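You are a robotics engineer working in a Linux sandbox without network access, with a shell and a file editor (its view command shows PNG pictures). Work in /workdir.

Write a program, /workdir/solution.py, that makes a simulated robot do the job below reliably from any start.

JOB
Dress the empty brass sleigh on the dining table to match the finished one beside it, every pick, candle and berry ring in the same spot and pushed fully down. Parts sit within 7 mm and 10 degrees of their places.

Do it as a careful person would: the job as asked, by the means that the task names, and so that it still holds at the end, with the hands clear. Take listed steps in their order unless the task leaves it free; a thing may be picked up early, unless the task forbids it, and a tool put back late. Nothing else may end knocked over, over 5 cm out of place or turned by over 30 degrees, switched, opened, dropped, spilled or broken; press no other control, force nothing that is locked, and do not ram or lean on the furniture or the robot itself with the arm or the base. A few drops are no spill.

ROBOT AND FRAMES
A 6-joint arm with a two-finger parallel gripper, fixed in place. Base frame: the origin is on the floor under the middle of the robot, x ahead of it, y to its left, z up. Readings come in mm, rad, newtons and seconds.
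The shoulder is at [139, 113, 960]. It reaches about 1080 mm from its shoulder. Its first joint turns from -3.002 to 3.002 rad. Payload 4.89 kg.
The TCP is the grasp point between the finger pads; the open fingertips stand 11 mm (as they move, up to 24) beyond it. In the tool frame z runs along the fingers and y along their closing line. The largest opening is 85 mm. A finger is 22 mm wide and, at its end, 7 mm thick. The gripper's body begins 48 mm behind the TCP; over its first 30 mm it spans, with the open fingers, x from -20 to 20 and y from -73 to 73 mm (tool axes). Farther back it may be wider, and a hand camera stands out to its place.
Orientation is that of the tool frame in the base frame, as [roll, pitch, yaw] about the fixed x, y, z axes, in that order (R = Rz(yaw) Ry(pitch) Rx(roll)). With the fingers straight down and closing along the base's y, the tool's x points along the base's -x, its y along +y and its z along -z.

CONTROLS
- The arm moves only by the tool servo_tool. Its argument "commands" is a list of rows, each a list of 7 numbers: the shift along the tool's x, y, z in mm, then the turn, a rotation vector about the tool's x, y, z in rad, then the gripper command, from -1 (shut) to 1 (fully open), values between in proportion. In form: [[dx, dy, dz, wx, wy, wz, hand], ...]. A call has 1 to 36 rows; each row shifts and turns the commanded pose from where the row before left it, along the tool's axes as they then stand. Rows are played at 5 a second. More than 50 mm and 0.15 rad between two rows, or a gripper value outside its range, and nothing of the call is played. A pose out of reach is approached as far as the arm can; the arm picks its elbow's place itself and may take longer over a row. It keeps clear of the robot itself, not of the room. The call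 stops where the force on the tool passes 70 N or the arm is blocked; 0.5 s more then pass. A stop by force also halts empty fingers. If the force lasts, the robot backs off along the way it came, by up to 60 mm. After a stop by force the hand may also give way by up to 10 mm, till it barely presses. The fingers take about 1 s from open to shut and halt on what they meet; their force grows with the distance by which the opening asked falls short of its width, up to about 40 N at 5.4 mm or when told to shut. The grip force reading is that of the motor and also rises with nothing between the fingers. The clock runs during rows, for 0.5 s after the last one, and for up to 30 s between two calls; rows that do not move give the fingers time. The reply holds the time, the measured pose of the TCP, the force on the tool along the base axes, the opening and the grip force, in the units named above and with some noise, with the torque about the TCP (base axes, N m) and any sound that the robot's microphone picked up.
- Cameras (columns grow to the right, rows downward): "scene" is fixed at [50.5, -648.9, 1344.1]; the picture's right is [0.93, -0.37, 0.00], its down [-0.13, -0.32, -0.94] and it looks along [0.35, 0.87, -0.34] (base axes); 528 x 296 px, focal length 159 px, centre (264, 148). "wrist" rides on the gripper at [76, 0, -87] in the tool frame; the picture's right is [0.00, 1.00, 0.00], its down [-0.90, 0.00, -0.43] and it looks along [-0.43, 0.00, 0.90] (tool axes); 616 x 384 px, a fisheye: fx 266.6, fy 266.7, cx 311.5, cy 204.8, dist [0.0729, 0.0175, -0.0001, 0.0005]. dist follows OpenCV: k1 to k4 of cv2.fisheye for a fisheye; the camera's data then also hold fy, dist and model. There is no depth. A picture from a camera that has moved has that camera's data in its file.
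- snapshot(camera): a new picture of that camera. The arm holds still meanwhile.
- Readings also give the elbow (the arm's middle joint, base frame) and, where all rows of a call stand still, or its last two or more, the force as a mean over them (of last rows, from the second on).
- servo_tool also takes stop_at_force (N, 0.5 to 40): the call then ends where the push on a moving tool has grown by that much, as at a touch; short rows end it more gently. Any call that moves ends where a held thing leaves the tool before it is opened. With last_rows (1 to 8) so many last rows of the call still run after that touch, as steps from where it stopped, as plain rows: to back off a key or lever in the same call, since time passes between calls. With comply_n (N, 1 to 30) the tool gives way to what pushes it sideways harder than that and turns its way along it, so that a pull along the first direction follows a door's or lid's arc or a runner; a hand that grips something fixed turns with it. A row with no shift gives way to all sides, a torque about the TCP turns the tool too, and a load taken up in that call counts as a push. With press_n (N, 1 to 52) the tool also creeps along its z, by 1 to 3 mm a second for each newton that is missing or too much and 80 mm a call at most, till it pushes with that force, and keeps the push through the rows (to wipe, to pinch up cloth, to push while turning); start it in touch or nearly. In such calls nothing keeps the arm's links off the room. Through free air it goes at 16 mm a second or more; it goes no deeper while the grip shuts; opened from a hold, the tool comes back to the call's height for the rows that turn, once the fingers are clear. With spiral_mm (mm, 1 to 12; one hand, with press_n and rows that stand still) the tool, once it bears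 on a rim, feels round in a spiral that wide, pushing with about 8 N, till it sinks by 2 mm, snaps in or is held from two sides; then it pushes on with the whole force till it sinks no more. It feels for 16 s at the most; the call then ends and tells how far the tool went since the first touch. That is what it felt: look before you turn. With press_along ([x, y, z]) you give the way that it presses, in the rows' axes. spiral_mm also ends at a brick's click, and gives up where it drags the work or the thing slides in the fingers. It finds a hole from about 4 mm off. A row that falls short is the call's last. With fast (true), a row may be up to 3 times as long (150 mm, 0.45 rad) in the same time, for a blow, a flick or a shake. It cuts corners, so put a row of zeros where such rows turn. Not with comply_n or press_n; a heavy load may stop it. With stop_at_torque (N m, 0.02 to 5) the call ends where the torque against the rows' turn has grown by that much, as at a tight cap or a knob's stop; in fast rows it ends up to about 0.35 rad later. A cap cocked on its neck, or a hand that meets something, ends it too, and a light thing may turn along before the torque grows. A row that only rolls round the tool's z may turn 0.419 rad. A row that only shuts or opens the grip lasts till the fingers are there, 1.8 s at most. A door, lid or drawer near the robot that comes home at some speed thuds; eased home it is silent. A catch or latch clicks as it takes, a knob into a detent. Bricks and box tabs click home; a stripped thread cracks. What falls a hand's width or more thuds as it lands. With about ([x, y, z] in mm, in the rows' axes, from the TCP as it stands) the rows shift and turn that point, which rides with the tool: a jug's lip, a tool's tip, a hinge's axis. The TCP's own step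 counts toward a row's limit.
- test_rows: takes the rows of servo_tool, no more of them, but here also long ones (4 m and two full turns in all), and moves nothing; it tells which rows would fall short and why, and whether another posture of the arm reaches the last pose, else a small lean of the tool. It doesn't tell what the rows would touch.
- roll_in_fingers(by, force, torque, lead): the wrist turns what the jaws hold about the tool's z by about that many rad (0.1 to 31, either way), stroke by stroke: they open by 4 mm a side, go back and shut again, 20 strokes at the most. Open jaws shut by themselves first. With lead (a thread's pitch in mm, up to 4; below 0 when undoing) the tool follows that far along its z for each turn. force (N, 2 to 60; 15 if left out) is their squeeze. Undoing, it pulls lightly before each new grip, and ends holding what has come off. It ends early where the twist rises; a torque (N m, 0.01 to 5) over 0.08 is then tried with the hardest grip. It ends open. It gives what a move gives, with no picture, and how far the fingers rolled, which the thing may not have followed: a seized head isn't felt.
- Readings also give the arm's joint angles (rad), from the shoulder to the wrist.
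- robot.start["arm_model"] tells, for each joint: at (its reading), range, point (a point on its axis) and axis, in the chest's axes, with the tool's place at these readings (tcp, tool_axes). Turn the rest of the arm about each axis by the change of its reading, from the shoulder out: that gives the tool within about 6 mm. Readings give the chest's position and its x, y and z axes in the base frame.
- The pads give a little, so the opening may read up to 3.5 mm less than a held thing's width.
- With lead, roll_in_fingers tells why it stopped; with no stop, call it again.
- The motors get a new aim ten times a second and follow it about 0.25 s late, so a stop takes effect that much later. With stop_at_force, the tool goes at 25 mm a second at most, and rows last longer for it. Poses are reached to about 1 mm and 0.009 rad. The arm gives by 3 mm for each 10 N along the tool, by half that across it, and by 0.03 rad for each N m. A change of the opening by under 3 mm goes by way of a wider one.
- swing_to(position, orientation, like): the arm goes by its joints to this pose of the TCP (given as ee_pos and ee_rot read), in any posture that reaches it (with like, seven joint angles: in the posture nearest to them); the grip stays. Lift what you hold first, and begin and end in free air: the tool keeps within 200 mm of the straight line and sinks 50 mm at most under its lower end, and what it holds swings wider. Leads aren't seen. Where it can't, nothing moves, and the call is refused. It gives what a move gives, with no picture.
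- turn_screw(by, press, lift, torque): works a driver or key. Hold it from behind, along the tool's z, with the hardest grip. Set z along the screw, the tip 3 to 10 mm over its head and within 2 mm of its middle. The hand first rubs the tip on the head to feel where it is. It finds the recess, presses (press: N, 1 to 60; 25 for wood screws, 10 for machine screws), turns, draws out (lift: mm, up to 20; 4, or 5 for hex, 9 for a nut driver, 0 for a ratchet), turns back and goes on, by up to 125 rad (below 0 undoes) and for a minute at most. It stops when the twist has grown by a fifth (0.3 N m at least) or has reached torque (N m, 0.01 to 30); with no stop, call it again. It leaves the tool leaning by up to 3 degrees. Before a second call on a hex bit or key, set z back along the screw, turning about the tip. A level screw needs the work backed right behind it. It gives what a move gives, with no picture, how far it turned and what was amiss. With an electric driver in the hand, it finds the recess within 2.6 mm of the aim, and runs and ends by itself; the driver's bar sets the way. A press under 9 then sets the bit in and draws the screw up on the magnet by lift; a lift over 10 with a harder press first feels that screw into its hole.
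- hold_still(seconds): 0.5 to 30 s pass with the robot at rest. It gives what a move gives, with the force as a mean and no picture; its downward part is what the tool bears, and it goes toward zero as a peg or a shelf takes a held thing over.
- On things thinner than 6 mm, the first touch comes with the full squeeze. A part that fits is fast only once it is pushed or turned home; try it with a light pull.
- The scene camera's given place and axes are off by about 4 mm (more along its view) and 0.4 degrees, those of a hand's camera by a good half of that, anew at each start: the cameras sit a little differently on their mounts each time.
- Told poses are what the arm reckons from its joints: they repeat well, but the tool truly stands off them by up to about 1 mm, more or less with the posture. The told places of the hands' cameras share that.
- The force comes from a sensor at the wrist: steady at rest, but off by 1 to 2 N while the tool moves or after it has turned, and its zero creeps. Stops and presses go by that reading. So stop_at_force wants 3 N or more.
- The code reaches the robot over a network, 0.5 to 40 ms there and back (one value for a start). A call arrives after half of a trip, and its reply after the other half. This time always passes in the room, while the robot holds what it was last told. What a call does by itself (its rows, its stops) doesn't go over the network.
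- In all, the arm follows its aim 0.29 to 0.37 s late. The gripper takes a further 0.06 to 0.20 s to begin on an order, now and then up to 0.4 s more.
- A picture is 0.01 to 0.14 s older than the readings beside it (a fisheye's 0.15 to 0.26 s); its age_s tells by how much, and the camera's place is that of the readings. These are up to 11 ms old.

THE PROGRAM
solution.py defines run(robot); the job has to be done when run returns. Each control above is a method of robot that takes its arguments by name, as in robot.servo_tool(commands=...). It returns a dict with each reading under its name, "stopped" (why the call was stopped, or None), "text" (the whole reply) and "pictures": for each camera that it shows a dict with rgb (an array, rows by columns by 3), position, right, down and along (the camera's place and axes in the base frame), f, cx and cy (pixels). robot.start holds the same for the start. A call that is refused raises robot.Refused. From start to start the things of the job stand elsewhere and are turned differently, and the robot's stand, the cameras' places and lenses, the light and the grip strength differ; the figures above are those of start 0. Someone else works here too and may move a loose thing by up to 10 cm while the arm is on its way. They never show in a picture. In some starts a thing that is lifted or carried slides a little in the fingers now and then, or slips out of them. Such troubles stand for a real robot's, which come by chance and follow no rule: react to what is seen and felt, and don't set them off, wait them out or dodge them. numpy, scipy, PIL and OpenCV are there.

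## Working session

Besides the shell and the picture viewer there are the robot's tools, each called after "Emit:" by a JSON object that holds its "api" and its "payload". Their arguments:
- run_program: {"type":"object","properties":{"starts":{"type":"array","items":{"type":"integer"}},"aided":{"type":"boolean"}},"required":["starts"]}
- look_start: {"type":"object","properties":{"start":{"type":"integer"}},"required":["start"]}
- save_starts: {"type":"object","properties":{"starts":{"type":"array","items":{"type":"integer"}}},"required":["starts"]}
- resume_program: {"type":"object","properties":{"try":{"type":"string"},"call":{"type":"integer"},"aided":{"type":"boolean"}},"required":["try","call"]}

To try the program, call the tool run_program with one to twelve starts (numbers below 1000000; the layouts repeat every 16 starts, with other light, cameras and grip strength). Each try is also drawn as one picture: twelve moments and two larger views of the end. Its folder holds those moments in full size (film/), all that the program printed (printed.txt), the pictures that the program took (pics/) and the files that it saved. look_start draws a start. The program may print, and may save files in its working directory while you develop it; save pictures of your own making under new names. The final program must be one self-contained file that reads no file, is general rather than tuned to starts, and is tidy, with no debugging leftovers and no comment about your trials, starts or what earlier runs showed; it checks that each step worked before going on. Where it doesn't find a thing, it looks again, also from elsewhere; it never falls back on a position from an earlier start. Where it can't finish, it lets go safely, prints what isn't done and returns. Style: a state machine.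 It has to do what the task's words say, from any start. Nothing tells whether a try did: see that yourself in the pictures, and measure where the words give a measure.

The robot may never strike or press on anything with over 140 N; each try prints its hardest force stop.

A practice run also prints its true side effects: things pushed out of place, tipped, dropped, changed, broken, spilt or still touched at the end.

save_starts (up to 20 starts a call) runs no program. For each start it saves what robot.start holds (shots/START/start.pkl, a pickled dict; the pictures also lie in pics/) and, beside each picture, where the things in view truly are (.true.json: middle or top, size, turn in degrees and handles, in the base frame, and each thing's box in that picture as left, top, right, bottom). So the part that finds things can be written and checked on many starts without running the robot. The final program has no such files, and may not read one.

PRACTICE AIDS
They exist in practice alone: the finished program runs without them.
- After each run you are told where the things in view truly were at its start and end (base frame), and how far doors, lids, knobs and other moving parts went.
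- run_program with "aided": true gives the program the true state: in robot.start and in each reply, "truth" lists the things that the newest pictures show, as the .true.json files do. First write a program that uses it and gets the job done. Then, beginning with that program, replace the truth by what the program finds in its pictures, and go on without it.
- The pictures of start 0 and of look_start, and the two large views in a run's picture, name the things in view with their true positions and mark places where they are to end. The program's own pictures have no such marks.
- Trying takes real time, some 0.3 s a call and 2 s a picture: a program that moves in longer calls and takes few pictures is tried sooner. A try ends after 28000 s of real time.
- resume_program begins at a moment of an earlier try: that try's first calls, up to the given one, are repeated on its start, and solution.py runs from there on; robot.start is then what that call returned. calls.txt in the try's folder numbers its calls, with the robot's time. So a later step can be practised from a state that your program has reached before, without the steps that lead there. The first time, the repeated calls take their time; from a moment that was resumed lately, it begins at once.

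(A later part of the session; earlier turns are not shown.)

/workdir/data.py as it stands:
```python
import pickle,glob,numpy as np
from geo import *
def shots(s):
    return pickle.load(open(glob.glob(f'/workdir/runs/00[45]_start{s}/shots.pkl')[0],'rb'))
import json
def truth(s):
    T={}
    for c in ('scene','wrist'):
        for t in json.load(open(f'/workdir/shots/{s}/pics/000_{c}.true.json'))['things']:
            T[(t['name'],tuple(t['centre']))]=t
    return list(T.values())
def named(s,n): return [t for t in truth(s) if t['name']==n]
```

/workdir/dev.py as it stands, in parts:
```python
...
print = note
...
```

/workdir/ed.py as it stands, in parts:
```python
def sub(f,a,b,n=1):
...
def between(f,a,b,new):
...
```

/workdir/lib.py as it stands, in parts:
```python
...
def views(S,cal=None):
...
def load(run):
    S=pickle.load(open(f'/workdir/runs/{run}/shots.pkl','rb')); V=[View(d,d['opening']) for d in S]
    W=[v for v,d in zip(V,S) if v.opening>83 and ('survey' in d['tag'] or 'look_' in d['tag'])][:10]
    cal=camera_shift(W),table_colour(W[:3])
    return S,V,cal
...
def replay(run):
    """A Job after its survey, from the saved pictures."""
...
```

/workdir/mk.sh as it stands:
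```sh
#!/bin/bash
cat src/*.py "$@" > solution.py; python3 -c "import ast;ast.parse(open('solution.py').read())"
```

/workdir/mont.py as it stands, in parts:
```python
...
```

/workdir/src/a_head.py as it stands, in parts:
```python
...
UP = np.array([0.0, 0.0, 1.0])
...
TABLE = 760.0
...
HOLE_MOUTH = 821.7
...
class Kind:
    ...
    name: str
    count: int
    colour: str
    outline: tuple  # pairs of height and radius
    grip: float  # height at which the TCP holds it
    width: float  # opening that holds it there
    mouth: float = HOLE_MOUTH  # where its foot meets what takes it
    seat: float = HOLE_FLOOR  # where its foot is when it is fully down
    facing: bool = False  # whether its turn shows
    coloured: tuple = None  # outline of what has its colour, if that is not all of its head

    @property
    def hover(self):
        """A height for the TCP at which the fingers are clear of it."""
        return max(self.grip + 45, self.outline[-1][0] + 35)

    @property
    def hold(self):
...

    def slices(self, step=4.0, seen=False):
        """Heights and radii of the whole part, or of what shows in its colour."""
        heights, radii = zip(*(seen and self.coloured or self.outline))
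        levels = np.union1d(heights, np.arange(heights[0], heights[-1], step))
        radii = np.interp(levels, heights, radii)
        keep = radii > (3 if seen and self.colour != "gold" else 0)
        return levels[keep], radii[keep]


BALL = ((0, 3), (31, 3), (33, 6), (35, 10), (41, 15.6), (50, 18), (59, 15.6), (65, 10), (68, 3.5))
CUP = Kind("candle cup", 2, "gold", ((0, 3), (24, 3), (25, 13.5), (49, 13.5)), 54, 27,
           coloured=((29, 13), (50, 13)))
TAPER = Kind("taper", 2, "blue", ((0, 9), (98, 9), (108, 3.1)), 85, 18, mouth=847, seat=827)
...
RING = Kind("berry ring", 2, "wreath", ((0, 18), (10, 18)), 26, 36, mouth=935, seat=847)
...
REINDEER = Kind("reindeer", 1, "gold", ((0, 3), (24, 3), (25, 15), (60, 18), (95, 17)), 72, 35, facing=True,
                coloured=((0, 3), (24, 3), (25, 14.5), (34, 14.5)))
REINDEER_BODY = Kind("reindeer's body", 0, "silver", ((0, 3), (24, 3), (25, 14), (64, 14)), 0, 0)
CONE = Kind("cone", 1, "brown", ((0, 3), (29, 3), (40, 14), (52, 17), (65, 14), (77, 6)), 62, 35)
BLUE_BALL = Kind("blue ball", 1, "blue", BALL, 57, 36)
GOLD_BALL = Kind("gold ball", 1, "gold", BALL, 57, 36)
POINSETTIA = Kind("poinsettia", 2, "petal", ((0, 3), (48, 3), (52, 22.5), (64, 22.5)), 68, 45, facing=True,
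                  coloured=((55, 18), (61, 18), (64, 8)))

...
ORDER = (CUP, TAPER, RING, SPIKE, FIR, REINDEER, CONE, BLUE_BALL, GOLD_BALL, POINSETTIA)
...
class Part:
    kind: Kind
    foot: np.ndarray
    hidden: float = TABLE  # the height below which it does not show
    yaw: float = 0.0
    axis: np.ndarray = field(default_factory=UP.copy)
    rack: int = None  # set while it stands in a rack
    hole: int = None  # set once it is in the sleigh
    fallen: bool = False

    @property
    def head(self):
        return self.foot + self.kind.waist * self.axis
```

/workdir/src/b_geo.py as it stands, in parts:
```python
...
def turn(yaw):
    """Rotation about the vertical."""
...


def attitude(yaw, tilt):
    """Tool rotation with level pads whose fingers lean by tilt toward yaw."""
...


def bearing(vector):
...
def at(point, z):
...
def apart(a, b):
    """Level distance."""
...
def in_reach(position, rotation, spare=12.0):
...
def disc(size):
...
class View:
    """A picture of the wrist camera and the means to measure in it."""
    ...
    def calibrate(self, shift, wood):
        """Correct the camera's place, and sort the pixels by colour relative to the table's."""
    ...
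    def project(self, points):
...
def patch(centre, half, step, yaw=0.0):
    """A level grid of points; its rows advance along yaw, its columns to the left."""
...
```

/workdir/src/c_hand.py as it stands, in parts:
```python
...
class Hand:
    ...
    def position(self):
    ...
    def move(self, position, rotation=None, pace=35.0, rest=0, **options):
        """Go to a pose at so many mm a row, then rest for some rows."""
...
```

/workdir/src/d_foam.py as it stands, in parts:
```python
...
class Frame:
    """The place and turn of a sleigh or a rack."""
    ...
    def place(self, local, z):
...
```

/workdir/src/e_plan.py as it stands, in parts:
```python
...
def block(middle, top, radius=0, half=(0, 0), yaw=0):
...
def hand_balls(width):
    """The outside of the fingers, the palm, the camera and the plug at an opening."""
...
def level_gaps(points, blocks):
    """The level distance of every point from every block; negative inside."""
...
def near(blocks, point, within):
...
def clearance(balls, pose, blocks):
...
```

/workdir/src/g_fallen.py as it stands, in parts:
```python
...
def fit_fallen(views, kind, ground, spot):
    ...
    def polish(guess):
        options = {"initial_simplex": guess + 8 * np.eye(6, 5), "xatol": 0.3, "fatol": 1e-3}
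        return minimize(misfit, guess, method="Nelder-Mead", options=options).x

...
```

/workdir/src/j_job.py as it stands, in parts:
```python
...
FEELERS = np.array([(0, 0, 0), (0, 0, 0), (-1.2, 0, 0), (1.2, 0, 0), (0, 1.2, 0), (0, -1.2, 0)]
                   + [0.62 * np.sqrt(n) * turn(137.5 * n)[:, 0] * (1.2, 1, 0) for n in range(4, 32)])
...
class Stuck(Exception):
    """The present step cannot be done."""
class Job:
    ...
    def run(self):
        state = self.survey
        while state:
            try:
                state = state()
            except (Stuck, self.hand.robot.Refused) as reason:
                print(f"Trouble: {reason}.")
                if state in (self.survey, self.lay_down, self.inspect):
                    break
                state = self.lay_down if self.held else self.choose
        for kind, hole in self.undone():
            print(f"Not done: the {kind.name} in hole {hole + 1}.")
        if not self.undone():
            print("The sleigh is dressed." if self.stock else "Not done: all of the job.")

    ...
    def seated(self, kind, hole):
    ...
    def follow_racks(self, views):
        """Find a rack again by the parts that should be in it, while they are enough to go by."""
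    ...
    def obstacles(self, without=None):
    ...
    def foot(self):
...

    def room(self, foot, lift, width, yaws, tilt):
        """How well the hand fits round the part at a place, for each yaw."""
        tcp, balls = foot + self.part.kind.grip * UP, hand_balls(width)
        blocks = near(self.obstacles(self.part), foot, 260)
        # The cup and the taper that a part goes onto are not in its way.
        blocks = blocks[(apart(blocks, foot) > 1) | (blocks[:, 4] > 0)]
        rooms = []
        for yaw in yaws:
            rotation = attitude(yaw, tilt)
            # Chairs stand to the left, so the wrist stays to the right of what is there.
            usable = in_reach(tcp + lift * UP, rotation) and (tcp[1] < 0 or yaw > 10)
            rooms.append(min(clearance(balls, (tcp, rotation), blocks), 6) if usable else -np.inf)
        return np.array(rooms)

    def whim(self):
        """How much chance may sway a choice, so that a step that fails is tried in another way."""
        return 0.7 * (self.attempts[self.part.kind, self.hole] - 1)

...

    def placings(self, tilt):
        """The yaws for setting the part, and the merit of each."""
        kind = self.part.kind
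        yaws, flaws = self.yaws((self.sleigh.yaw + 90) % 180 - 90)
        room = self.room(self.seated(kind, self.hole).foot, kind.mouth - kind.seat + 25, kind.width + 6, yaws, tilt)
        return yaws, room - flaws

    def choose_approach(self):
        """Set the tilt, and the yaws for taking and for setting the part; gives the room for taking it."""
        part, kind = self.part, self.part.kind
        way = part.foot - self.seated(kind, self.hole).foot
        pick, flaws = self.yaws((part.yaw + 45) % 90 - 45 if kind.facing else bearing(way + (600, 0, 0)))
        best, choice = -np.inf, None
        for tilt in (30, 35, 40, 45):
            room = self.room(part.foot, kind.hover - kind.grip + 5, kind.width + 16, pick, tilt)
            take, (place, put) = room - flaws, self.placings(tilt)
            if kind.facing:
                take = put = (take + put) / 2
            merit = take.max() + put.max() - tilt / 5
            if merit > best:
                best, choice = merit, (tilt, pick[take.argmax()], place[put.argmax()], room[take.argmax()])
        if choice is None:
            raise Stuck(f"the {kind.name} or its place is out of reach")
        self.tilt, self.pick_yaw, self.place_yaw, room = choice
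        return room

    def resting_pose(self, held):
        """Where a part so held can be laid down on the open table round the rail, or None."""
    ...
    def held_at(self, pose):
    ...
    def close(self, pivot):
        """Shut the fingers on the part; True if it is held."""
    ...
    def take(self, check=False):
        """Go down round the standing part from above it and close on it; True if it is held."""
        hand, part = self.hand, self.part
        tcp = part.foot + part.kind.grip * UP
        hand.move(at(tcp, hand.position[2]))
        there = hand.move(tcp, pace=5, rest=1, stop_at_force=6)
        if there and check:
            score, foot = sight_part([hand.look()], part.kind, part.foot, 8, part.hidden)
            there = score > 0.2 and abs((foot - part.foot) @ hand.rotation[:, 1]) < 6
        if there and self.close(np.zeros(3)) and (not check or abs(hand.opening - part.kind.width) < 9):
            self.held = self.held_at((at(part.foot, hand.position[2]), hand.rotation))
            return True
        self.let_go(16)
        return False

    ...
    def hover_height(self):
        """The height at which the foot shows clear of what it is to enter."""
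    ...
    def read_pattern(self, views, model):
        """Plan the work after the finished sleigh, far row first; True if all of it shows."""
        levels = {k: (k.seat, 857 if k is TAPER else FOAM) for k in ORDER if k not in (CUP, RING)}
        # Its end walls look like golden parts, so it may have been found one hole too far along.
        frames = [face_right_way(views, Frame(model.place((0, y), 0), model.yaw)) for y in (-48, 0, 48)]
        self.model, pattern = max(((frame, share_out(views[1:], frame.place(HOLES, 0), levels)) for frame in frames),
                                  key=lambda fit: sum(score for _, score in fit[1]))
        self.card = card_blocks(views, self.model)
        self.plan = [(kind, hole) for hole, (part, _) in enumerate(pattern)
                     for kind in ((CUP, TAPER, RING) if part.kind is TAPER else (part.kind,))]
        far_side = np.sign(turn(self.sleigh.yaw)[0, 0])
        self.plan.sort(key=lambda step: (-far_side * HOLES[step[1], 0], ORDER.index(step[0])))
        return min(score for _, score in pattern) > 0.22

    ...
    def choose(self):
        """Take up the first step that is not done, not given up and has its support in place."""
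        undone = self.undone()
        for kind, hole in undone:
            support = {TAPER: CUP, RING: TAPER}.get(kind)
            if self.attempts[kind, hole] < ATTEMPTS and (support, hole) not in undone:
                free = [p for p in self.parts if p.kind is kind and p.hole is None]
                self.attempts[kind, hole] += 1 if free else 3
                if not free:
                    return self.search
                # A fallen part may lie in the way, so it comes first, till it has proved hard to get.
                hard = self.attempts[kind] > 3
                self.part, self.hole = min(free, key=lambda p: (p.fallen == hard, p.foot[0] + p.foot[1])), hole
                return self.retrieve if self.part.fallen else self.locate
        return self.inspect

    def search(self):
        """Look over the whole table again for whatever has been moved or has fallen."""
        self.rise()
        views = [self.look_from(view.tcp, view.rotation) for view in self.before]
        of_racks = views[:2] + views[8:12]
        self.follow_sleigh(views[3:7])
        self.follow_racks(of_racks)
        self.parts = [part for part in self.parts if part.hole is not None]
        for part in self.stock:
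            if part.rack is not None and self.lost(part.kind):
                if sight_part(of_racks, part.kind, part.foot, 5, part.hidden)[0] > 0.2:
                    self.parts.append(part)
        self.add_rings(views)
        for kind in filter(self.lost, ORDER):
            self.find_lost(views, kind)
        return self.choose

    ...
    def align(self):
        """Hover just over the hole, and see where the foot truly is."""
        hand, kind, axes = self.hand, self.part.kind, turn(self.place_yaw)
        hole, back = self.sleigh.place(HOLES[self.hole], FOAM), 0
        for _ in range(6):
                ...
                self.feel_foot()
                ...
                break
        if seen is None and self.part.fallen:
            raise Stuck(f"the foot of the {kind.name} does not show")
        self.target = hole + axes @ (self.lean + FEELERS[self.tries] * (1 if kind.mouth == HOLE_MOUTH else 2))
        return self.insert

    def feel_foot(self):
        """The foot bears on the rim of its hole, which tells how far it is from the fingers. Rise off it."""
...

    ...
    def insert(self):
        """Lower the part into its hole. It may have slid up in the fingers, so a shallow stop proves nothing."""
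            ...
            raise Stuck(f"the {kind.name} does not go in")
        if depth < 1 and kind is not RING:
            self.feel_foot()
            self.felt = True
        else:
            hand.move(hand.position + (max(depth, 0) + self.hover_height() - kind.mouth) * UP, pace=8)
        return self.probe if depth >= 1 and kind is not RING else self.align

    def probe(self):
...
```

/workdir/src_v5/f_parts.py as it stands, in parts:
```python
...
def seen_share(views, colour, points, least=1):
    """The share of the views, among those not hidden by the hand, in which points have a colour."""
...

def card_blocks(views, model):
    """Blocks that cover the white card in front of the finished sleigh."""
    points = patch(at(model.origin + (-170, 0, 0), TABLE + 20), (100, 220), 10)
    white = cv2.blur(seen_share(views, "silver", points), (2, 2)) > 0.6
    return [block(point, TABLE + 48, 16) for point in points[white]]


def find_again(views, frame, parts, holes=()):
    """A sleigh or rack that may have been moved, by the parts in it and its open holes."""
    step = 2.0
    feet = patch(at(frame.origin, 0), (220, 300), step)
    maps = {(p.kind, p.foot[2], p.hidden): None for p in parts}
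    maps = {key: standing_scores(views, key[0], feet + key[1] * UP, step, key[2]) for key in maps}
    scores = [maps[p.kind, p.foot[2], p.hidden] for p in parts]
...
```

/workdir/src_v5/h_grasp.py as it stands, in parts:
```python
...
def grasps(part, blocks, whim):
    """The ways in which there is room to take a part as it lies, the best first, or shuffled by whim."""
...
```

View /workdir/v/a.png

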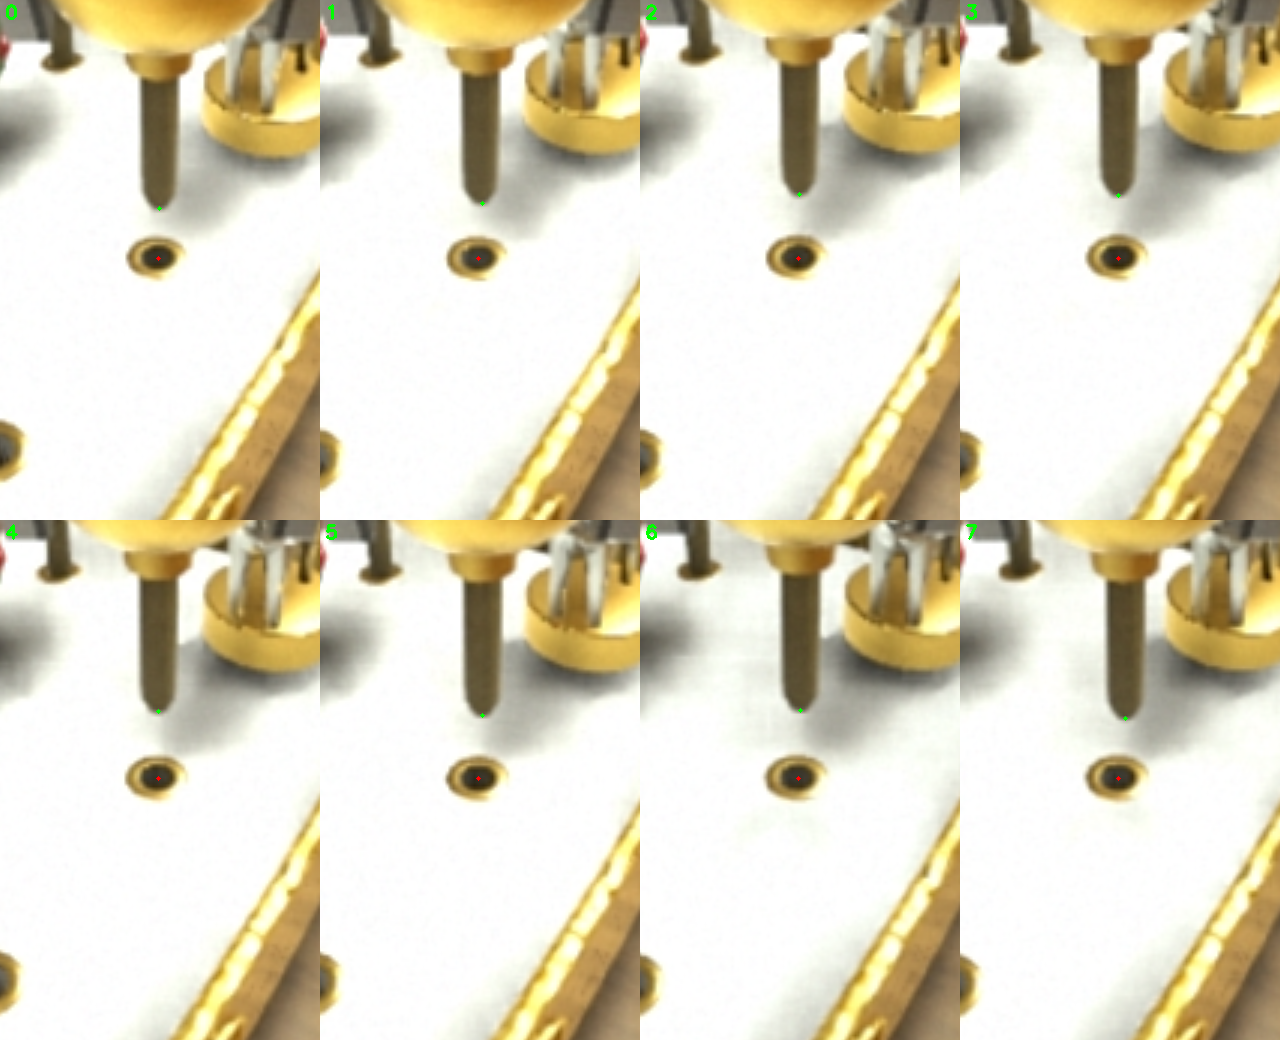

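```bash
cd /workdir && cat > t58.py <<'E'
from lib import *
import sys,time
j=replay(sys.argv[1]); far=np.sign(turn(j.sleigh.yaw)[0,0])
def rooms(step,placed,tilts=(30,)):
    kind,hole=step; s=j.seated(kind,hole); j.parts=[j.seated(*p) for p in placed]
    B=near(j.obstacles(),s.foot,260); B=B[(apart(B,s.foot)>1)|(B[:,4]>0)]
    balls=hand_balls(kind.width+6); mid=(j.sleigh.yaw+90)%180-90
    Y=np.arange(-70,71,10) if kind is not REINDEER else [0]
    R={(y,t):clearance(balls,(s.foot+kind.grip*UP,attitude(mid+y,t)),B) for y in Y for t in tilts if in_reach(s.foot+(kind.grip+kind.mouth-kind.seat+25)*UP,attitude(mid+y,t))}
    k=max(R,key=lambda k:min(R[k],12)-abs(k[0])/100) if R else None
    return (round(float(R[k]),1),int(k[0]),k[1]) if R else (-99,0,0)
def show(plan):
    print(' | '.join(f"{s[0].name[-6:]}{s[1]} {rooms(s,plan[:i])[:2]}" for i,s in enumerate(plan)))
print('now'); show(j.plan)
# backward greedy
t=time.time(); left=list(j.plan); out=[]
while left:
    c=[s for s in left if not any(h==s[1] and ORDER.index(k)>ORDER.index(s[0]) for k,h in left)]
    b=max(c,key=lambda s:(min(rooms(s,[q for q in left if q is not s])[0],12),left.index(s)))
    left.remove(b); out.insert(0,b)
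print('greedy',time.time()-t); show(out)
E
python3 t58.py 024_start111; python3 t58.py 024_start109
```

```text
now
le cup7 (5.4, 0) | le cup10 (5.4, 0) | taper7 (62.3, 0) | taper10 (61.6, 0) | y ring7 (27.3, 0) | y ring10 (27.3, 0) |  spike8 (17.3, 50) |  spike9 (11.9, -60) | fir6 (16.7, -50) | fir11 (16.7, 50) | indeer0 (10.8, 0) | cone3 (14.2, 0) | e ball4 (2.9, 50) | d ball1 (2.7, -60) | settia2 (2.0, 60) | settia5 (0.2, 40)
greedy 3.797783136367798
settia5 (2.4, -70) | e ball4 (3.2, -50) | indeer0 (10.8, 0) | d ball1 (4.4, 50) | le cup7 (5.4, 10) | le cup10 (5.4, 0) | cone3 (8.7, -50) | settia2 (9.7, -70) | taper7 (33.7, 0) | taper10 (48.7, 0) | y ring7 (15.7, 10) | y ring10 (23.5, 0) |  spike8 (17.3, 50) |  spike9 (11.9, -60) | fir6 (16.7, -50) | fir11 (16.7, 50)
now
indeer0 (10.8, 0) | cone3 (14.2, 0) | e ball4 (3.2, -50) | d ball1 (3.2, -50) | settia2 (9.7, 70) | settia5 (6.9, -70) | le cup7 (5.4, 0) | le cup10 (5.4, 0) | taper7 (27.9, 0) | taper10 (41.0, 0) | y ring7 (17.8, 0) | y ring10 (17.8, 0) |  spike8 (17.3, -50) |  spike9 (11.9, 60) | fir6 (8.4, 40) | fir11 (16.7, -50)
greedy 3.8495378494262695
indeer0 (10.8, 0) | d ball1 (3.2, -50) | le cup7 (5.4, 0) | le cup10 (5.4, 0) | e ball4 (9.3, 0) | settia5 (6.9, -70) | cone3 (8.0, 50) | taper7 (27.9, 0) | y ring7 (22.3, 0) | fir6 (8.4, 40) | settia2 (9.7, 70) | taper10 (41.0, 0) | y ring10 (17.8, 0) |  spike8 (17.3, -50) |  spike9 (11.9, 60) | fir11 (16.7, -50)
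```

```bash
cd /workdir && cat > t59.py <<'E'
from lib import *
import sys,time,itertools,functools
j=replay(sys.argv[1]); mid=(j.sleigh.yaw+90)%180-90
short=[s for s in j.plan if s[0] in (REINDEER,CONE,BLUE_BALL,GOLD_BALL,POINSETTIA)]; short.sort(key=lambda s:s[1]); cups=[s for s in j.plan if s[0] is CUP]; tall=[s for s in j.plan if s not in short]
def mk(back,up,base):
    @functools.cache
    def rooms(step,placed):
        kind,hole=step; s=j.seated(kind,hole); j.parts=[j.seated(*p) for p in list(placed)+base]
        B=near(j.obstacles(),s.foot,260); B=B[(B[:,2]>HOLE_MOUTH)]
        balls=hand_balls(kind.width+6); R={}
        for y in (np.arange(-90,91,10) if kind is not REINDEER else [0]):
            if kind is POINSETTIA and y<15: continue
            r=attitude(mid+y,30); a=turn(mid+y)[:,0]; p=s.foot+(kind.grip+(up if 'ball' in kind.name else 0))*UP-(back if kind is not REINDEER else 0)*a
            if in_reach(p+49*UP,r): R[y]=clearance(balls,(p,r),B),min(clearance(balls,(p+d,r),B) for d in (4*a-4*UP,-4*a-4*UP))
        k=max(R,key=lambda k:R[k][1]); return round(float(R[k][0]),1),round(float(R[k][1]),1),int(k)
    return rooms
for back,up in ((0,0),(6,3)):
  for name,base in (('tall',tall),('cups',cups)):
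    rooms=mk(back,up,base)
    def ev(p): return [rooms(s,tuple(q for q in short if q in p[:i] and abs(q[1]-s[1])<=2)) for i,s in enumerate(p)]
    best=max(itertools.permutations(short),key=lambda p:sorted(min(r[1],8) for r in ev(p)))
    print(back,name,' | '.join(f'{s[0].name[:4]}{s[1]} {r}' for s,r in zip(best,ev(best))))
    cur=[s for s in j.plan if s in short]
    print('   cur',' | '.join(f'{s[0].name[:4]}{s[1]} {r}' for s,r in zip(cur,ev(cur))))
E
python3 t59.py 024_start111; python3 t59.py 024_start112
```

```text
0 tall rein0 (10.8, 9.2, 0) | poin2 (13.9, 13.1, 20) | gold1 (2.7, -1.0, -60) | cone3 (5.2, 3.9, 60) | poin5 (0.3, -2.2, 20) | blue4 (-0.7, -2.3, 70)
   cur rein0 (10.8, 9.2, 0) | cone3 (22.4, 19.0, 0) | blue4 (2.9, 0.3, 50) | gold1 (2.7, -1.0, -60) | poin2 (2.0, 0.6, 60) | poin5 (-0.1, -3.6, 30)
0 cups rein0 (10.8, 9.2, 0) | gold1 (4.4, 0.7, 50) | blue4 (23.4, 18.5, 0) | cone3 (8.7, 4.0, -50) | poin2 (9.4, 5.0, 70) | poin5 (3.5, -0.5, 90)
   cur rein0 (10.8, 9.2, 0) | cone3 (26.4, 20.8, 0) | blue4 (4.6, 0.7, 50) | gold1 (4.4, 0.7, 50) | poin2 (9.4, 5.0, 70) | poin5 (3.5, -0.5, 90)
6 tall rein0 (10.8, 9.2, 0) | poin2 (15.4, 12.0, 20) | gold1 (6.0, 2.0, -60) | cone3 (6.8, 3.9, 60) | poin5 (-1.4, -1.1, 20) | blue4 (4.5, 0.5, 60)
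   cur rein0 (10.8, 9.2, 0) | cone3 (21.3, 16.0, 0) | blue4 (6.0, 2.0, 50) | gold1 (6.0, 2.0, -60) | poin2 (6.7, 1.8, 50) | poin5 (-2.0, -1.5, 50)
6 cups rein0 (10.8, 9.2, 0) | gold1 (6.0, 2.0, 70) | poin2 (15.3, 11.3, 60) | blue4 (19.8, 14.5, 0) | cone3 (7.9, 3.9, -90) | poin5 (9.0, 4.4, 90)
   cur rein0 (10.8, 9.2, 0) | cone3 (21.3, 16.0, 0) | blue4 (6.0, 2.0, 70) | gold1 (6.0, 2.0, 70) | poin2 (12.9, 8.5, 70) | poin5 (9.0, 4.4, 90)
0 tall rein0 (10.8, 9.2, 0) | poin2 (13.9, 13.1, 20) | gold1 (2.7, -1.0, -60) | cone3 (5.2, 3.9, 60) | poin5 (0.3, -2.2, 20) | blue4 (-0.7, -2.3, 70)
   cur rein0 (10.8, 9.2, 0) | cone3 (22.4, 19.0, 0) | blue4 (2.9, 0.3, 50) | gold1 (2.7, -1.0, -60) | poin2 (0.8, -3.2, 50) | poin5 (-0.1, -3.6, 30)
0 cups rein0 (10.8, 9.2, 0) | gold1 (3.0, -1.0, -90) | poin2 (15.3, 10.6, 50) | blue4 (23.4, 18.5, 0) | cone3 (7.9, 3.9, -90) | poin5 (-2.0, -1.3, 60)
   cur rein0 (10.8, 9.2, 0) | cone3 (26.4, 20.8, 0) | blue4 (4.6, 0.7, 50) | gold1 (3.0, -1.0, -90) | poin2 (0.8, -3.2, 50) | poin5 (-2.0, -1.3, 60)
6 tall rein0 (10.8, 9.2, 0) | poin2 (15.4, 12.0, 20) | gold1 (6.0, 2.0, -60) | cone3 (6.8, 3.9, 60) | poin5 (-1.4, -1.1, 20) | blue4 (4.5, 0.5, 60)
   cur rein0 (10.8, 9.2, 0) | cone3 (21.3, 16.0, 0) | blue4 (6.0, 2.0, 60) | gold1 (6.0, 2.0, -60) | poin2 (6.7, 1.8, 50) | poin5 (-2.0, -1.5, 50)
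6 cups rein0 (10.8, 9.2, 0) | poin2 (15.4, 12.0, 20) | gold1 (6.0, 2.0, -90) | blue4 (19.8, 14.5, 0) | cone3 (7.9, 3.9, -90) | poin5 (3.9, -0.3, 80)
   cur rein0 (10.8, 9.2, 0) | cone3 (21.3, 16.0, 0) | blue4 (6.0, 2.0, -90) | gold1 (6.0, 2.0, -90) | poin2 (6.7, 1.8, 50) | poin5 (3.9, -0.3, 80)
```

```bash
cd /workdir && cat > t60.py <<'E'
from lib import *
import sys
def prism(q,L,W,H):
    f=Frame(np.array([q[0],q[1],0.]),q[2]); return np.vstack([f.place([(-W,-L),(-W,L),(W,L),(W,-L)],TABLE),f.place([(0,-L),(0,L)],TABLE+H)])
def find_card(views, model):
    points = patch(at(model.origin + (-170, 0, 0), TABLE + 10), (110, 220), 2)
    blobs, count = label(seen_share(views, "silver", points) > 0.7)
    white = points[blobs == 1 + np.argmax(np.bincount(blobs.ravel())[1:])]
    middle = white.mean(axis=0)
    return Frame(middle, bearing(np.linalg.svd(white - middle, full_matrices=False)[2][1])), len(white)
for run in sys.argv[1:]:
    j=replay(run); S=pickle.load(open(f'runs/{run}/shots.pkl','rb')); V=[View(d,d['opening']).calibrate(*j.hand.calibration) for d in S[:15]]; del S
    V=V[1:3]+V[12:]; f,n=find_card(V,j.model)
    def cost(q):
        t=0
        for v in V[1:]:
            m=np.zeros(v.rgb.shape[:2],np.uint8); cv2.fillConvexPoly(m,cv2.convexHull((v.project(prism(q,*q[3:]))*16).astype(np.int32)),255,cv2.LINE_AA,4)
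            t+=(m/255*(cv2.morphologyEx(v.colours['silver'],cv2.MORPH_CLOSE,disc(5))-.4)).sum()
        return -t
    q0=np.array([*f.origin[:2],f.yaw,58,18,36]); q=minimize(cost,q0,method='Nelder-Mead',options=dict(initial_simplex=q0+4*np.eye(7,6),xatol=.2,fatol=1)).x
    print(run,n,q0[:3],q[:3]-q0[:3],q[3:],'rel model',q[:2]-j.model.origin[:2])
E
python3 t60.py 024_start110 024_start111 024_start112 024_start109 024_start113 024_start114 024_start115 024_start108 023_start101 023_start102 023_start103
```

```text
024_start110 1069 [ 670.92 -817.35 -157.94] [-1.21  2.81 -0.67] [54.96 17.9  42.76] rel model [-177.29  -58.53]
024_start111 1103 [ 685.27 -750.26 -160.64] [-0.06  3.75 -1.48] [54.89 18.04 44.4 ] rel model [-117.79  -90.52]
024_start112 1535 [ 791.07 -765.13  168.8 ] [ 1.36  2.95 -4.55] [56.18 20.98 39.29] rel model [-116.57  -32.18]
024_start109 1078 [ 670.42 -614.89 -175.49] [ 1.9   1.04 -0.59] [55.77 17.79 43.63] rel model [-110.68   20.15]
024_start113 1321 [ 656.37 -841.06  157.64] [ 1.05  4.69 -4.35] [55.92 16.75 43.69] rel model [-133.59  -88.37]
024_start114 1398 [ 793.64 -642.72  151.26] [-0.72  1.31 -0.43] [56.04 18.6  42.17] rel model [-120.08   -2.4 ]
024_start115 1064 [ 728.73 -725.48 -164.92] [ 0.88  3.96 -1.83] [55.26 17.89 43.24] rel model [-156.39  -41.53]
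024_start108 1438 [ 744.18 -765.22  163.28] [-0.42  6.15 -5.07] [55.68 16.13 43.83] rel model [-132.23 -113.06]
023_start101 1173 [ 699.28 -696.42  178.12] [ 2.36  3.72 -2.79] [56.4  18.47 43.1 ] rel model [-166.36  -51.7 ]
023_start102 1049 [ 654.72 -816.61 -167.13] [-0.01  5.02 -1.89] [54.53 17.93 43.06] rel model [-162.29  -76.6 ]
023_start103 1068 [ 767.49 -629.3  -153.1 ] [ 0.45  3.64 -1.84] [55.76 17.72 43.19] rel model [-129.07    8.34]
```

```bash
cd /workdir && python3 - <<'E'
from ed import *
between('f_parts.py','def card_blocks(','def find_again(','''def card_blocks(views, model):
    """Blocks that cover the white tent card in front of the finished sleigh."""
    points = patch(at(model.origin + (-170, 0, 0), TABLE + 10), (110, 220), 2)
    blobs, count = label(seen_share(views, "silver", points) > 0.7)
    if not count:
        return []
    white = points[blobs == 1 + np.argmax(np.bincount(blobs.ravel())[1:])]
    middle = white.mean(axis=0)
    yaw = bearing(np.linalg.eigh((white - middle).T[:2] @ (white - middle)[:, :2])[1][:, 0])
    return [block(middle, TABLE + 11 * tier, 4, (22 - 4.5 * tier, 57), yaw) for tier in (1, 2, 3, 4)]


''')
# hold round heads nearer the finger ends
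sub('a_head.py','''    facing: bool = False  # whether its turn shows
''','''    lag: float = 0.0  # how far beyond the TCP the fingers cross its axis, to spare its neighbours
    facing: bool = False  # whether its turn shows
''')
sub('a_head.py','''    def slices(self''','''    def tcp(self, foot, rotation):
        """Where the TCP holds it as it stands."""
        return foot + self.grip * UP - self.lag * at(rotation[:, 2], 0)

    def slices(self''')
sub('a_head.py','(77, 6)), 62, 35)','(77, 6)), 62, 35, lag=10)')
sub('a_head.py','"blue", BALL, 57, 36)','"blue", BALL, 60, 36, lag=12)')
sub('a_head.py','"gold", BALL, 57, 36)','"gold", BALL, 60, 36, lag=12)')
sub('a_head.py','''68, 45, facing=True,
                  coloured''','''68, 45, lag=10,
                  facing=True, coloured''')
between('j_job.py','    def room(self','    def whim(','''    def room(self, foot, lift, width, yaws, tilt):
        """How well the hand fits round the part at a place, for each yaw."""
        balls, blocks = hand_balls(width), near(self.obstacles(self.part), foot, 260)
        # The cup and the taper that a part goes onto are not in its way.
        blocks = blocks[(apart(blocks, foot) > 1) | (blocks[:, 4] > 0)]
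        rooms = []
        for yaw in yaws:
            rotation = attitude(yaw, tilt)
            tcp = foot - rotation @ self.held[0] if self.held else self.part.kind.tcp(foot, rotation)
            # Chairs stand to the left, so the wrist stays to the right of what is there.
            usable = in_reach(tcp + lift * UP, rotation) and (tcp[1] < 0 or yaw > 10)
            rooms.append(min(clearance(balls, (tcp, rotation), blocks), 7) if usable else -np.inf)
        return np.array(rooms)

''')
between('j_job.py','    def placings(self','    def choose_approach(','''    def room_to_set(self, yaws, tilt):
        kind = self.part.kind
        return self.room(self.seated(kind, self.hole).foot, kind.mouth - kind.seat + 25, kind.width + 6, yaws, tilt)

    def placings(self, tilt):
        """The yaws for setting the part, and the merit of each."""
        yaws, flaws = self.yaws((self.sleigh.yaw + 90) % 180 - 90)
        return yaws, self.room_to_set(yaws, tilt) - flaws

''')
sub('j_job.py','''        tcp = part.foot + part.kind.grip * UP
        hand.move(at(tcp''','''        tcp = part.kind.tcp(part.foot, hand.rotation)
        hand.move(at(tcp''')
sub('j_job.py','''        if there and self.close(np.zeros(3)) and (not check or abs(hand.opening - part.kind.width) < 9):
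            self.held = self.held_at((at(part.foot, hand.position[2]), hand.rotation))
''','''        pivot = (at(part.foot, tcp[2]) - tcp) @ hand.rotation
        if there and self.close(pivot) and (not check or abs(hand.opening - part.kind.width) < 9):
            self.held = self.held_at((at(tcp, hand.position[2]), hand.rotation))
''')
sub('j_job.py','''        if seen is None and self.part.fallen:
            raise Stuck(f"the foot of the {kind.name} does not show")
''','''        if seen is None and self.part.fallen:
            raise Stuck(f"the foot of the {kind.name} does not show")
        if self.felt and not kind.facing and self.tries < len(FEELERS) / 2 and self.make_room():
            return self.carry
''')
sub('j_job.py','''    def feel_foot(self):''','''    def make_room(self):
        """Choose another yaw if a part that has slid would bring the fingers near its neighbours; True if so."""
        yaws, _ = self.yaws((self.sleigh.yaw + 90) % 180 - 90)
        now, *rooms = self.room_to_set([self.place_yaw, *yaws], self.tilt)
        if now > 3 or max(rooms) < now + 1.5:
            return False
        self.place_yaw, self.tries = yaws[np.argmax(rooms)], self.tries + 1
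        return True

    def feel_foot(self):''')
sub('j_job.py','''        if depth < 1 and kind is not RING:
            self.feel_foot()
            self.felt = True
        else:
            hand.move(hand.position + (max(depth, 0) + self.hover_height() - kind.mouth) * UP, pace=8)
        return self.probe if depth >= 1 and kind is not RING else self.align
''','''        if -2 < depth < 1 and kind is not RING:
            self.feel_foot()
            self.felt = True
            return self.align
        hand.move(hand.position + (max(depth, 0) + self.hover_height() - kind.mouth) * UP, pace=8)
        return self.align if kind is RING else self.probe
''')
# take turns among like parts
sub('j_job.py','''                self.part, self.hole = min(free, key=lambda p: (p.fallen == hard, p.foot[0] + p.foot[1])), hole
''','''                self.part, self.hole = min(free, key=lambda p: (p.fallen == hard, p.refusals, sum(p.foot[:2]))), hole
''')
sub('a_head.py','''    fallen: bool = False
''','''    fallen: bool = False
    refusals: int = 0  # how often no way to it was found
''')
sub('j_job.py','''                state = self.lay_down if self.held else self.choose
''','''                self.part.refusals += 1
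                state = self.lay_down if self.held else self.choose
''')
sub('j_job.py','''        self.follow_racks(of_racks)
''','''        self.follow_racks(of_racks)
        self.card = card_blocks(views[1:3] + views[-3:], self.model)
''')
sub('j_job.py','self.card = card_blocks(views, self.model)','self.card = card_blocks(views, self.model)')
E
grep -n "self.part = self.hole = None" src/j_job.py; rm -f runs/*/job2.pkl
cat > t61.py <<'E'
# how many of the places that a ring may be moved to can be dealt with
from lib import *
import sys
rng=np.random.default_rng(0)
for run in sys.argv[1:]:
    j=replay(run); rings=[p for p in j.parts if p.kind is RING]
    for k,h in j.plan[:4]:
        if k in (CUP,TAPER): j.parts.remove(next(p for p in j.parts if p.kind is k and p.hole is None)); j.parts.append(j.seated(k,h))
    j.hole=next(h for k,h in j.plan if k is RING); res=Counter(); bad=[]
    for n in range(40):
        j.part=r=rings[n%2]; keep=r.foot.copy(); r.foot=keep+rng.uniform(40,100)*turn(rng.uniform(0,360))[:,0]
        if level_gaps(r.foot[None],j.obstacles(r)).min()>18+4 and r.foot[0]>j.racks[1][0].origin[0]-60:
            try: ok=j.choose_approach()>=1; why='room'
            except Stuck: ok=False; why='reach'
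            if ok: res['ok']+=1
            else:
                table = block(j.racks[1][0].origin + (380, 0, 0), TABLE - 2.5, half=(500, 1000))
                ways=grasps(r,np.vstack([near(j.obstacles(r), r.head, 330), table]),0)
                g=next((w for w in ways if j.resting_pose(j.held_at(w.pose))),None)
                res[why+('+retr' if g else '-')]+=1
                if not g: bad.append((r.foot[:2].round().tolist(),why,round(level_gaps(r.foot[None],j.obstacles(r)).min()-18)))
        r.foot=keep
    print(run,dict(res),bad,flush=True)
E
timeout 570 python3 t61.py 024_start110 024_start113 024_start115 024_start108 > o1.txt & timeout 570 python3 t61.py 023_start102 023_start103 023_start105 023_start107 > o2.txt; wait; cat o1.txt o2.txt
```

```text
31:        self.part = self.hole = None
024_start110 {'ok': 26, 'room+retr': 3} []
024_start113 {'room+retr': 5, 'ok': 9} []
024_start115 {'ok': 20, 'room+retr': 1} []
024_start108 {'ok': 19, 'room+retr': 1, 'room-': 1} [([768.0, -685.0], 'room', 5)]
023_start102 {'ok': 14, 'room+retr': 4} []
023_start103 {'ok': 18, 'room+retr': 1} []
023_start105 {'ok': 15, 'room+retr': 2} []
023_start107 {'room+retr': 3, 'ok': 10, 'room-': 2} [([914.0, -418.0], 'room', 11), ([896.0, -479.0], 'room', 6)]
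```

```bash
cd /workdir && ./mk.sh dev.py x3.py && echo ok
```

```text
ok
```

Emit:
{"api": "run_program", "payload": {"starts": [110,111,25,15,109]}}

```text
start 110: the program ran to its end; ended at 626 s after 402 calls; force stops 0; side effects: none; picture: runs/025_start110/film.png
truly, at the start (base frame, mm): brass sleigh middle [784.0, -303.0, 822.0], turned -88.0 degrees; poinsettia pick middle [646.0, 54.0, 797.0], turned -87.0 degrees; poinsettia pick middle [649.0, -26.0, 797.0], turned -87.0 degrees; berry spike middle [720.0, 92.0, 835.0], turned -87.0 degrees; berry spike middle [726.0, -58.0, 835.0], turned -87.0 degrees; snowy fir pick middle [795.0, 95.0, 842.0], turned -87.0 degrees; short taper middle [722.0, 18.0, 819.0], turned -87.0 degrees; short taper middle [797.0, 21.0, 819.0], turned -87.0 degrees; snowy fir pick middle [802.0, -55.0, 842.0], turned -87.0 degrees; candle cup middle [655.0, -162.0, 790.0], turned -89.0 degrees; candle cup middle [656.0, -229.0, 790.0], turned -89.0 degrees; cone pick middle [658.0, -296.0, 804.0], turned -89.0 degrees; ball pick middle [659.0, -363.0, 800.0], turned -89.0 degrees; ball pick middle [660.0, -430.0, 800.0], turned -89.0 degrees; reindeer pick middle [661.0, -499.0, 813.0], turned -89.0 degrees; berry ring middle [614.0, -580.0, 765.0], turned -179.0 degrees
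truly, at the end (base frame, mm): brass sleigh middle [784.0, -302.0, 822.0], turned -88.0 degrees; poinsettia pick middle [752.0, -181.0, 830.0], turned -88.0 degrees; poinsettia pick middle [756.0, -324.0, 830.0], turned -88.0 degrees; berry spike middle [813.0, -275.0, 868.0], turned -126.0 degrees; berry spike middle [812.0, -323.0, 868.0], turned -113.0 degrees; snowy fir pick middle [810.0, -181.0, 874.0], turned -70.0 degrees; short taper middle [813.0, -370.0, 881.0], turned -108.0 degrees; short taper middle [807.0, -226.0, 881.0], turned -99.0 degrees; snowy fir pick middle [815.0, -420.0, 875.0], turned -158.0 degrees; candle cup middle [809.0, -227.0, 823.0], turned -96.0 degrees; candle cup middle [814.0, -371.0, 822.0], turned -90.0 degrees; cone pick middle [755.0, -276.0, 836.0], turned -85.0 degrees; ball pick middle [753.0, -228.0, 832.0], turned -22.0 degrees; ball pick middle [758.0, -372.0, 832.0], turned -135.0 degrees; reindeer pick middle [759.0, -422.0, 846.0], turned -88.0 degrees; berry ring middle [806.0, -226.0, 852.0], turned -137.0 degrees
done []  misses 0 t 625.6

start 111: the program ran to its end; ended at 637 s after 423 calls; force stops 0; side effects: none; picture: runs/025_start111/film.png
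truly, at the start (base frame, mm): brass sleigh middle [830.0, -253.0, 822.0], turned -88.0 degrees; poinsettia pick middle [707.0, 94.0, 797.0], turned -89.0 degrees; poinsettia pick middle [708.0, 14.0, 797.0], turned -89.0 degrees; berry spike middle [782.0, 129.0, 835.0], turned -89.0 degrees; berry spike middle [783.0, -21.0, 835.0], turned -89.0 degrees; snowy fir pick middle [857.0, 130.0, 842.0], turned -89.0 degrees; short taper middle [782.0, 55.0, 819.0], turned -89.0 degrees; short taper middle [857.0, 56.0, 819.0], turned -89.0 degrees; snowy fir pick middle [859.0, -20.0, 842.0], turned -89.0 degrees; candle cup middle [641.0, 6.0, 790.0], turned -90.0 degrees; candle cup middle [641.0, -61.0, 790.0], turned -90.0 degrees; cone pick middle [641.0, -128.0, 804.0], turned -90.0 degrees; ball pick middle [641.0, -195.0, 800.0], turned -90.0 degrees; ball pick middle [642.0, -262.0, 800.0], turned -90.0 degrees; reindeer pick middle [642.0, -331.0, 813.0], turned -90.0 degrees; berry ring middle [674.0, -475.0, 765.0], turned -78.0 degrees
truly, at the end (base frame, mm): brass sleigh middle [830.0, -253.0, 822.0], turned -88.0 degrees; poinsettia pick middle [798.0, -130.0, 830.0], turned -98.0 degrees; poinsettia pick middle [802.0, -275.0, 830.0], turned -89.0 degrees; berry spike middle [857.0, -225.0, 868.0], turned -144.0 degrees; berry spike middle [858.0, -273.0, 868.0], turned -114.0 degrees; snowy fir pick middle [856.0, -129.0, 875.0], turned -70.0 degrees; short taper middle [859.0, -321.0, 881.0], turned -108.0 degrees; short taper middle [855.0, -177.0, 881.0], turned -99.0 degrees; snowy fir pick middle [859.0, -371.0, 874.0], turned -178.0 degrees; candle cup middle [855.0, -177.0, 822.0], turned -113.0 degrees; candle cup middle [860.0, -321.0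, 822.0], turned -138.0 degrees; cone pick middle [801.0, -226.0, 836.0], turned -97.0 degrees; ball pick middle [799.0, -179.0, 832.0], turned -36.0 degrees; ball pick middle [803.0, -322.0, 832.0], turned -151.0 degrees; reindeer pick middle [805.0, -372.0, 846.0], turned -89.0 degrees; berry ring middle [854.0, -177.0, 852.0], turned -41.0 degrees
done [] prob misses 3 t 637.2

start 25: the program ran to its end; ended at 736 s after 471 calls; force stops 0; side effects: none; picture: runs/025_start25/film.png
truly, at the start (base frame, mm): brass sleigh middle [799.0, -346.0, 822.0], turned -86.0 degrees; poinsettia pick middle [653.0, 75.0, 797.0], turned -85.0 degrees; poinsettia pick middle [660.0, -5.0, 797.0], turned -85.0 degrees; berry spike middle [726.0, 115.0, 835.0], turned -85.0 degrees; berry spike middle [739.0, -33.0, 835.0], turned -85.0 degrees; snowy fir pick middle [801.0, 122.0, 842.0], turned -85.0 degrees; short taper middle [732.0, 42.0, 819.0], turned -85.0 degrees; short taper middle [806.0, 48.0, 819.0], turned -85.0 degrees; snowy fir pick middle [814.0, -27.0, 842.0], turned -85.0 degrees; candle cup middle [662.0, -109.0, 790.0], turned -87.0 degrees; candle cup middle [666.0, -176.0, 790.0], turned -87.0 degrees; cone pick middle [669.0, -242.0, 804.0], turned -87.0 degrees; ball pick middle [672.0, -309.0, 800.0], turned -87.0 degrees; ball pick middle [676.0, -376.0, 800.0], turned -87.0 degrees; reindeer pick middle [679.0, -445.0, 813.0], turned -87.0 degrees; berry ring middle [682.0, -577.0, 765.0], turned -83.0 degrees
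truly, at the end (base frame, mm): brass sleigh middle [799.0, -346.0, 822.0], turned -86.0 degrees; poinsettia pick middle [762.0, -226.0, 830.0], turned -87.0 degrees; poinsettia pick middle [773.0, -370.0, 830.0], turned -86.0 degrees; berry spike middle [825.0, -319.0, 868.0], turned -131.0 degrees; berry spike middle [830.0, -367.0, 868.0], turned -114.0 degrees; snowy fir pick middle [819.0, -223.0, 875.0], turned -71.0 degrees; short taper middle [831.0, -414.0, 881.0], turned -110.0 degrees; short taper middle [821.0, -269.0, 881.0], turned -95.0 degrees; snowy fir pick middle [835.0, -461.0, 874.0], turned -161.0 degrees; candle cup middle [821.0, -270.0, 822.0], turned -108.0 degrees; candle cup middle [832.0, -413.0, 822.0], turned -137.0 degrees; cone pick middle [769.0, -322.0, 836.0], turned -101.0 degrees; ball pick middle [766.0, -274.0, 832.0], turned -28.0 degrees; ball pick middle [775.0, -418.0, 832.0], turned -142.0 degrees; reindeer pick middle [779.0, -466.0, 845.0], turned -86.0 degrees; berry ring middle [765.0, -575.0, 765.0], turned -101.0 degrees
done [('berry ring', 10)] drop: ring sear retr: ring retr: ring retr: ring retr: ring retr: ring retr: ring retr: ring sear retr: ring retr: ring retr: ring retr: ring misses 0 t 735.6

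start 15: the program ran to its end; ended at 1384 s after 1029 calls; force stops 0; side effects: none; picture: runs/025_start15/film.png
truly, at the start (base frame, mm): brass sleigh middle [830.0, -253.0, 822.0], turned -88.0 degrees; poinsettia pick middle [707.0, 94.0, 797.0], turned -89.0 degrees; poinsettia pick middle [708.0, 14.0, 797.0], turned -89.0 degrees; berry spike middle [782.0, 129.0, 835.0], turned -89.0 degrees; berry spike middle [783.0, -21.0, 835.0], turned -89.0 degrees; snowy fir pick middle [857.0, 130.0, 842.0], turned -89.0 degrees; short taper middle [782.0, 55.0, 819.0], turned -89.0 degrees; short taper middle [857.0, 56.0, 819.0], turned -89.0 degrees; snowy fir pick middle [859.0, -20.0, 842.0], turned -89.0 degrees; candle cup middle [641.0, 6.0, 790.0], turned -90.0 degrees; candle cup middle [641.0, -61.0, 790.0], turned -90.0 degrees; cone pick middle [641.0, -128.0, 804.0], turned -90.0 degrees; ball pick middle [641.0, -195.0, 800.0], turned -90.0 degrees; ball pick middle [642.0, -262.0, 800.0], turned -90.0 degrees; reindeer pick middle [642.0, -331.0, 813.0], turned -90.0 degrees; berry ring middle [674.0, -475.0, 765.0], turned -78.0 degrees
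truly, at the end (base frame, mm): brass sleigh middle [830.0, -253.0, 822.0], turned -88.0 degrees; poinsettia pick middle [798.0, -131.0, 830.0], turned -88.0 degrees; poinsettia pick middle [802.0, -275.0, 830.0], turned -88.0 degrees; berry spike middle [859.0, -226.0, 868.0], turned -128.0 degrees; berry spike middle [858.0, -273.0, 868.0], turned -111.0 degrees; snowy fir pick middle [854.0, -129.0, 874.0], turned -67.0 degrees; short taper middle [859.0, -321.0, 881.0], turned -109.0 degrees; short taper middle [855.0, -177.0, 881.0], turned -99.0 degrees; snowy fir pick middle [860.0, -370.0, 875.0], turned 177.0 degrees; candle cup middle [855.0, -177.0, 822.0], turned -114.0 degrees; candle cup middle [860.0, -321.0, 822.0], turned -138.0 degrees; cone pick middle [801.0, -227.0, 836.0], turned -96.0 degrees; ball pick middle [800.0, -179.0, 832.0], turned -37.0 degrees; ball pick middle [803.0, -322.0, 832.0], turned -151.0 degrees; reindeer pick middle [805.0, -371.0, 845.0], turned -89.0 degrees; berry ring middle [653.0, -476.0, 776.0], turned -32.0 degrees
done [('berry ring', 10)] drop: ring sear sear sear sear sear sear sear sear prob sear sear sear sear sear misses 1 t 1384.5

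start 109: the program ran to its end; ended at 799 s after 529 calls; force stops 0; side effects: none; picture: runs/025_start109/film.png
truly, at the start (base frame, mm): brass sleigh middle [830.0, -240.0, 822.0], turned 95.0 degrees; poinsettia pick middle [668.0, 147.0, 797.0], turned -85.0 degrees; poinsettia pick middle [675.0, 68.0, 797.0], turned -85.0 degrees; berry spike middle [741.0, 188.0, 835.0], turned -85.0 degrees; berry spike middle [753.0, 39.0, 835.0], turned -85.0 degrees; snowy fir pick middle [816.0, 194.0, 842.0], turned -85.0 degrees; short taper middle [746.0, 114.0, 819.0], turned -85.0 degrees; short taper middle [821.0, 120.0, 819.0], turned -85.0 degrees; snowy fir pick middle [829.0, 44.0, 842.0], turned -85.0 degrees; candle cup middle [673.0, -42.0, 790.0], turned -85.0 degrees; candle cup middle [679.0, -109.0, 790.0], turned -85.0 degrees; cone pick middle [684.0, -175.0, 804.0], turned -85.0 degrees; ball pick middle [690.0, -242.0, 800.0], turned -85.0 degrees; ball pick middle [695.0, -309.0, 800.0], turned -85.0 degrees; reindeer pick middle [701.0, -377.0, 813.0], turned -85.0 degrees; berry ring middle [670.0, -445.0, 765.0], turned -90.0 degrees
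truly, at the end (base frame, mm): brass sleigh middle [830.0, -240.0, 822.0], turned 95.0 degrees; poinsettia pick middle [870.0, -360.0, 830.0], turned 94.0 degrees; poinsettia pick middle [856.0, -216.0, 830.0], turned 95.0 degrees; berry spike middle [806.0, -271.0, 868.0], turned -116.0 degrees; berry spike middle [800.0, -220.0, 868.0], turned -104.0 degrees; snowy fir pick middle [814.0, -367.0, 874.0], turned -163.0 degrees; short taper middle [795.0, -174.0, 881.0], turned -107.0 degrees; short taper middle [809.0, -317.0, 881.0], turned -100.0 degrees; snowy fir pick middle [793.0, -126.0, 875.0], turned -55.0 degrees; candle cup middle [809.0, -317.0, 822.0], turned -110.0 degrees; candle cup middle [795.0, -174.0, 822.0], turned -87.0 degrees; cone pick middle [860.0, -264.0, 836.0], turned -92.0 degrees; ball pick middle [865.0, -312.0, 832.0], turned -140.0 degrees; ball pick middle [851.0, -168.0, 832.0], turned -117.0 degrees; reindeer pick middle [846.0, -119.0, 846.0], turned 96.0 degrees; berry ring middle [808.0, -318.0, 852.0], turned -55.0 degrees
done [] sear misses 0 t 799.5
```

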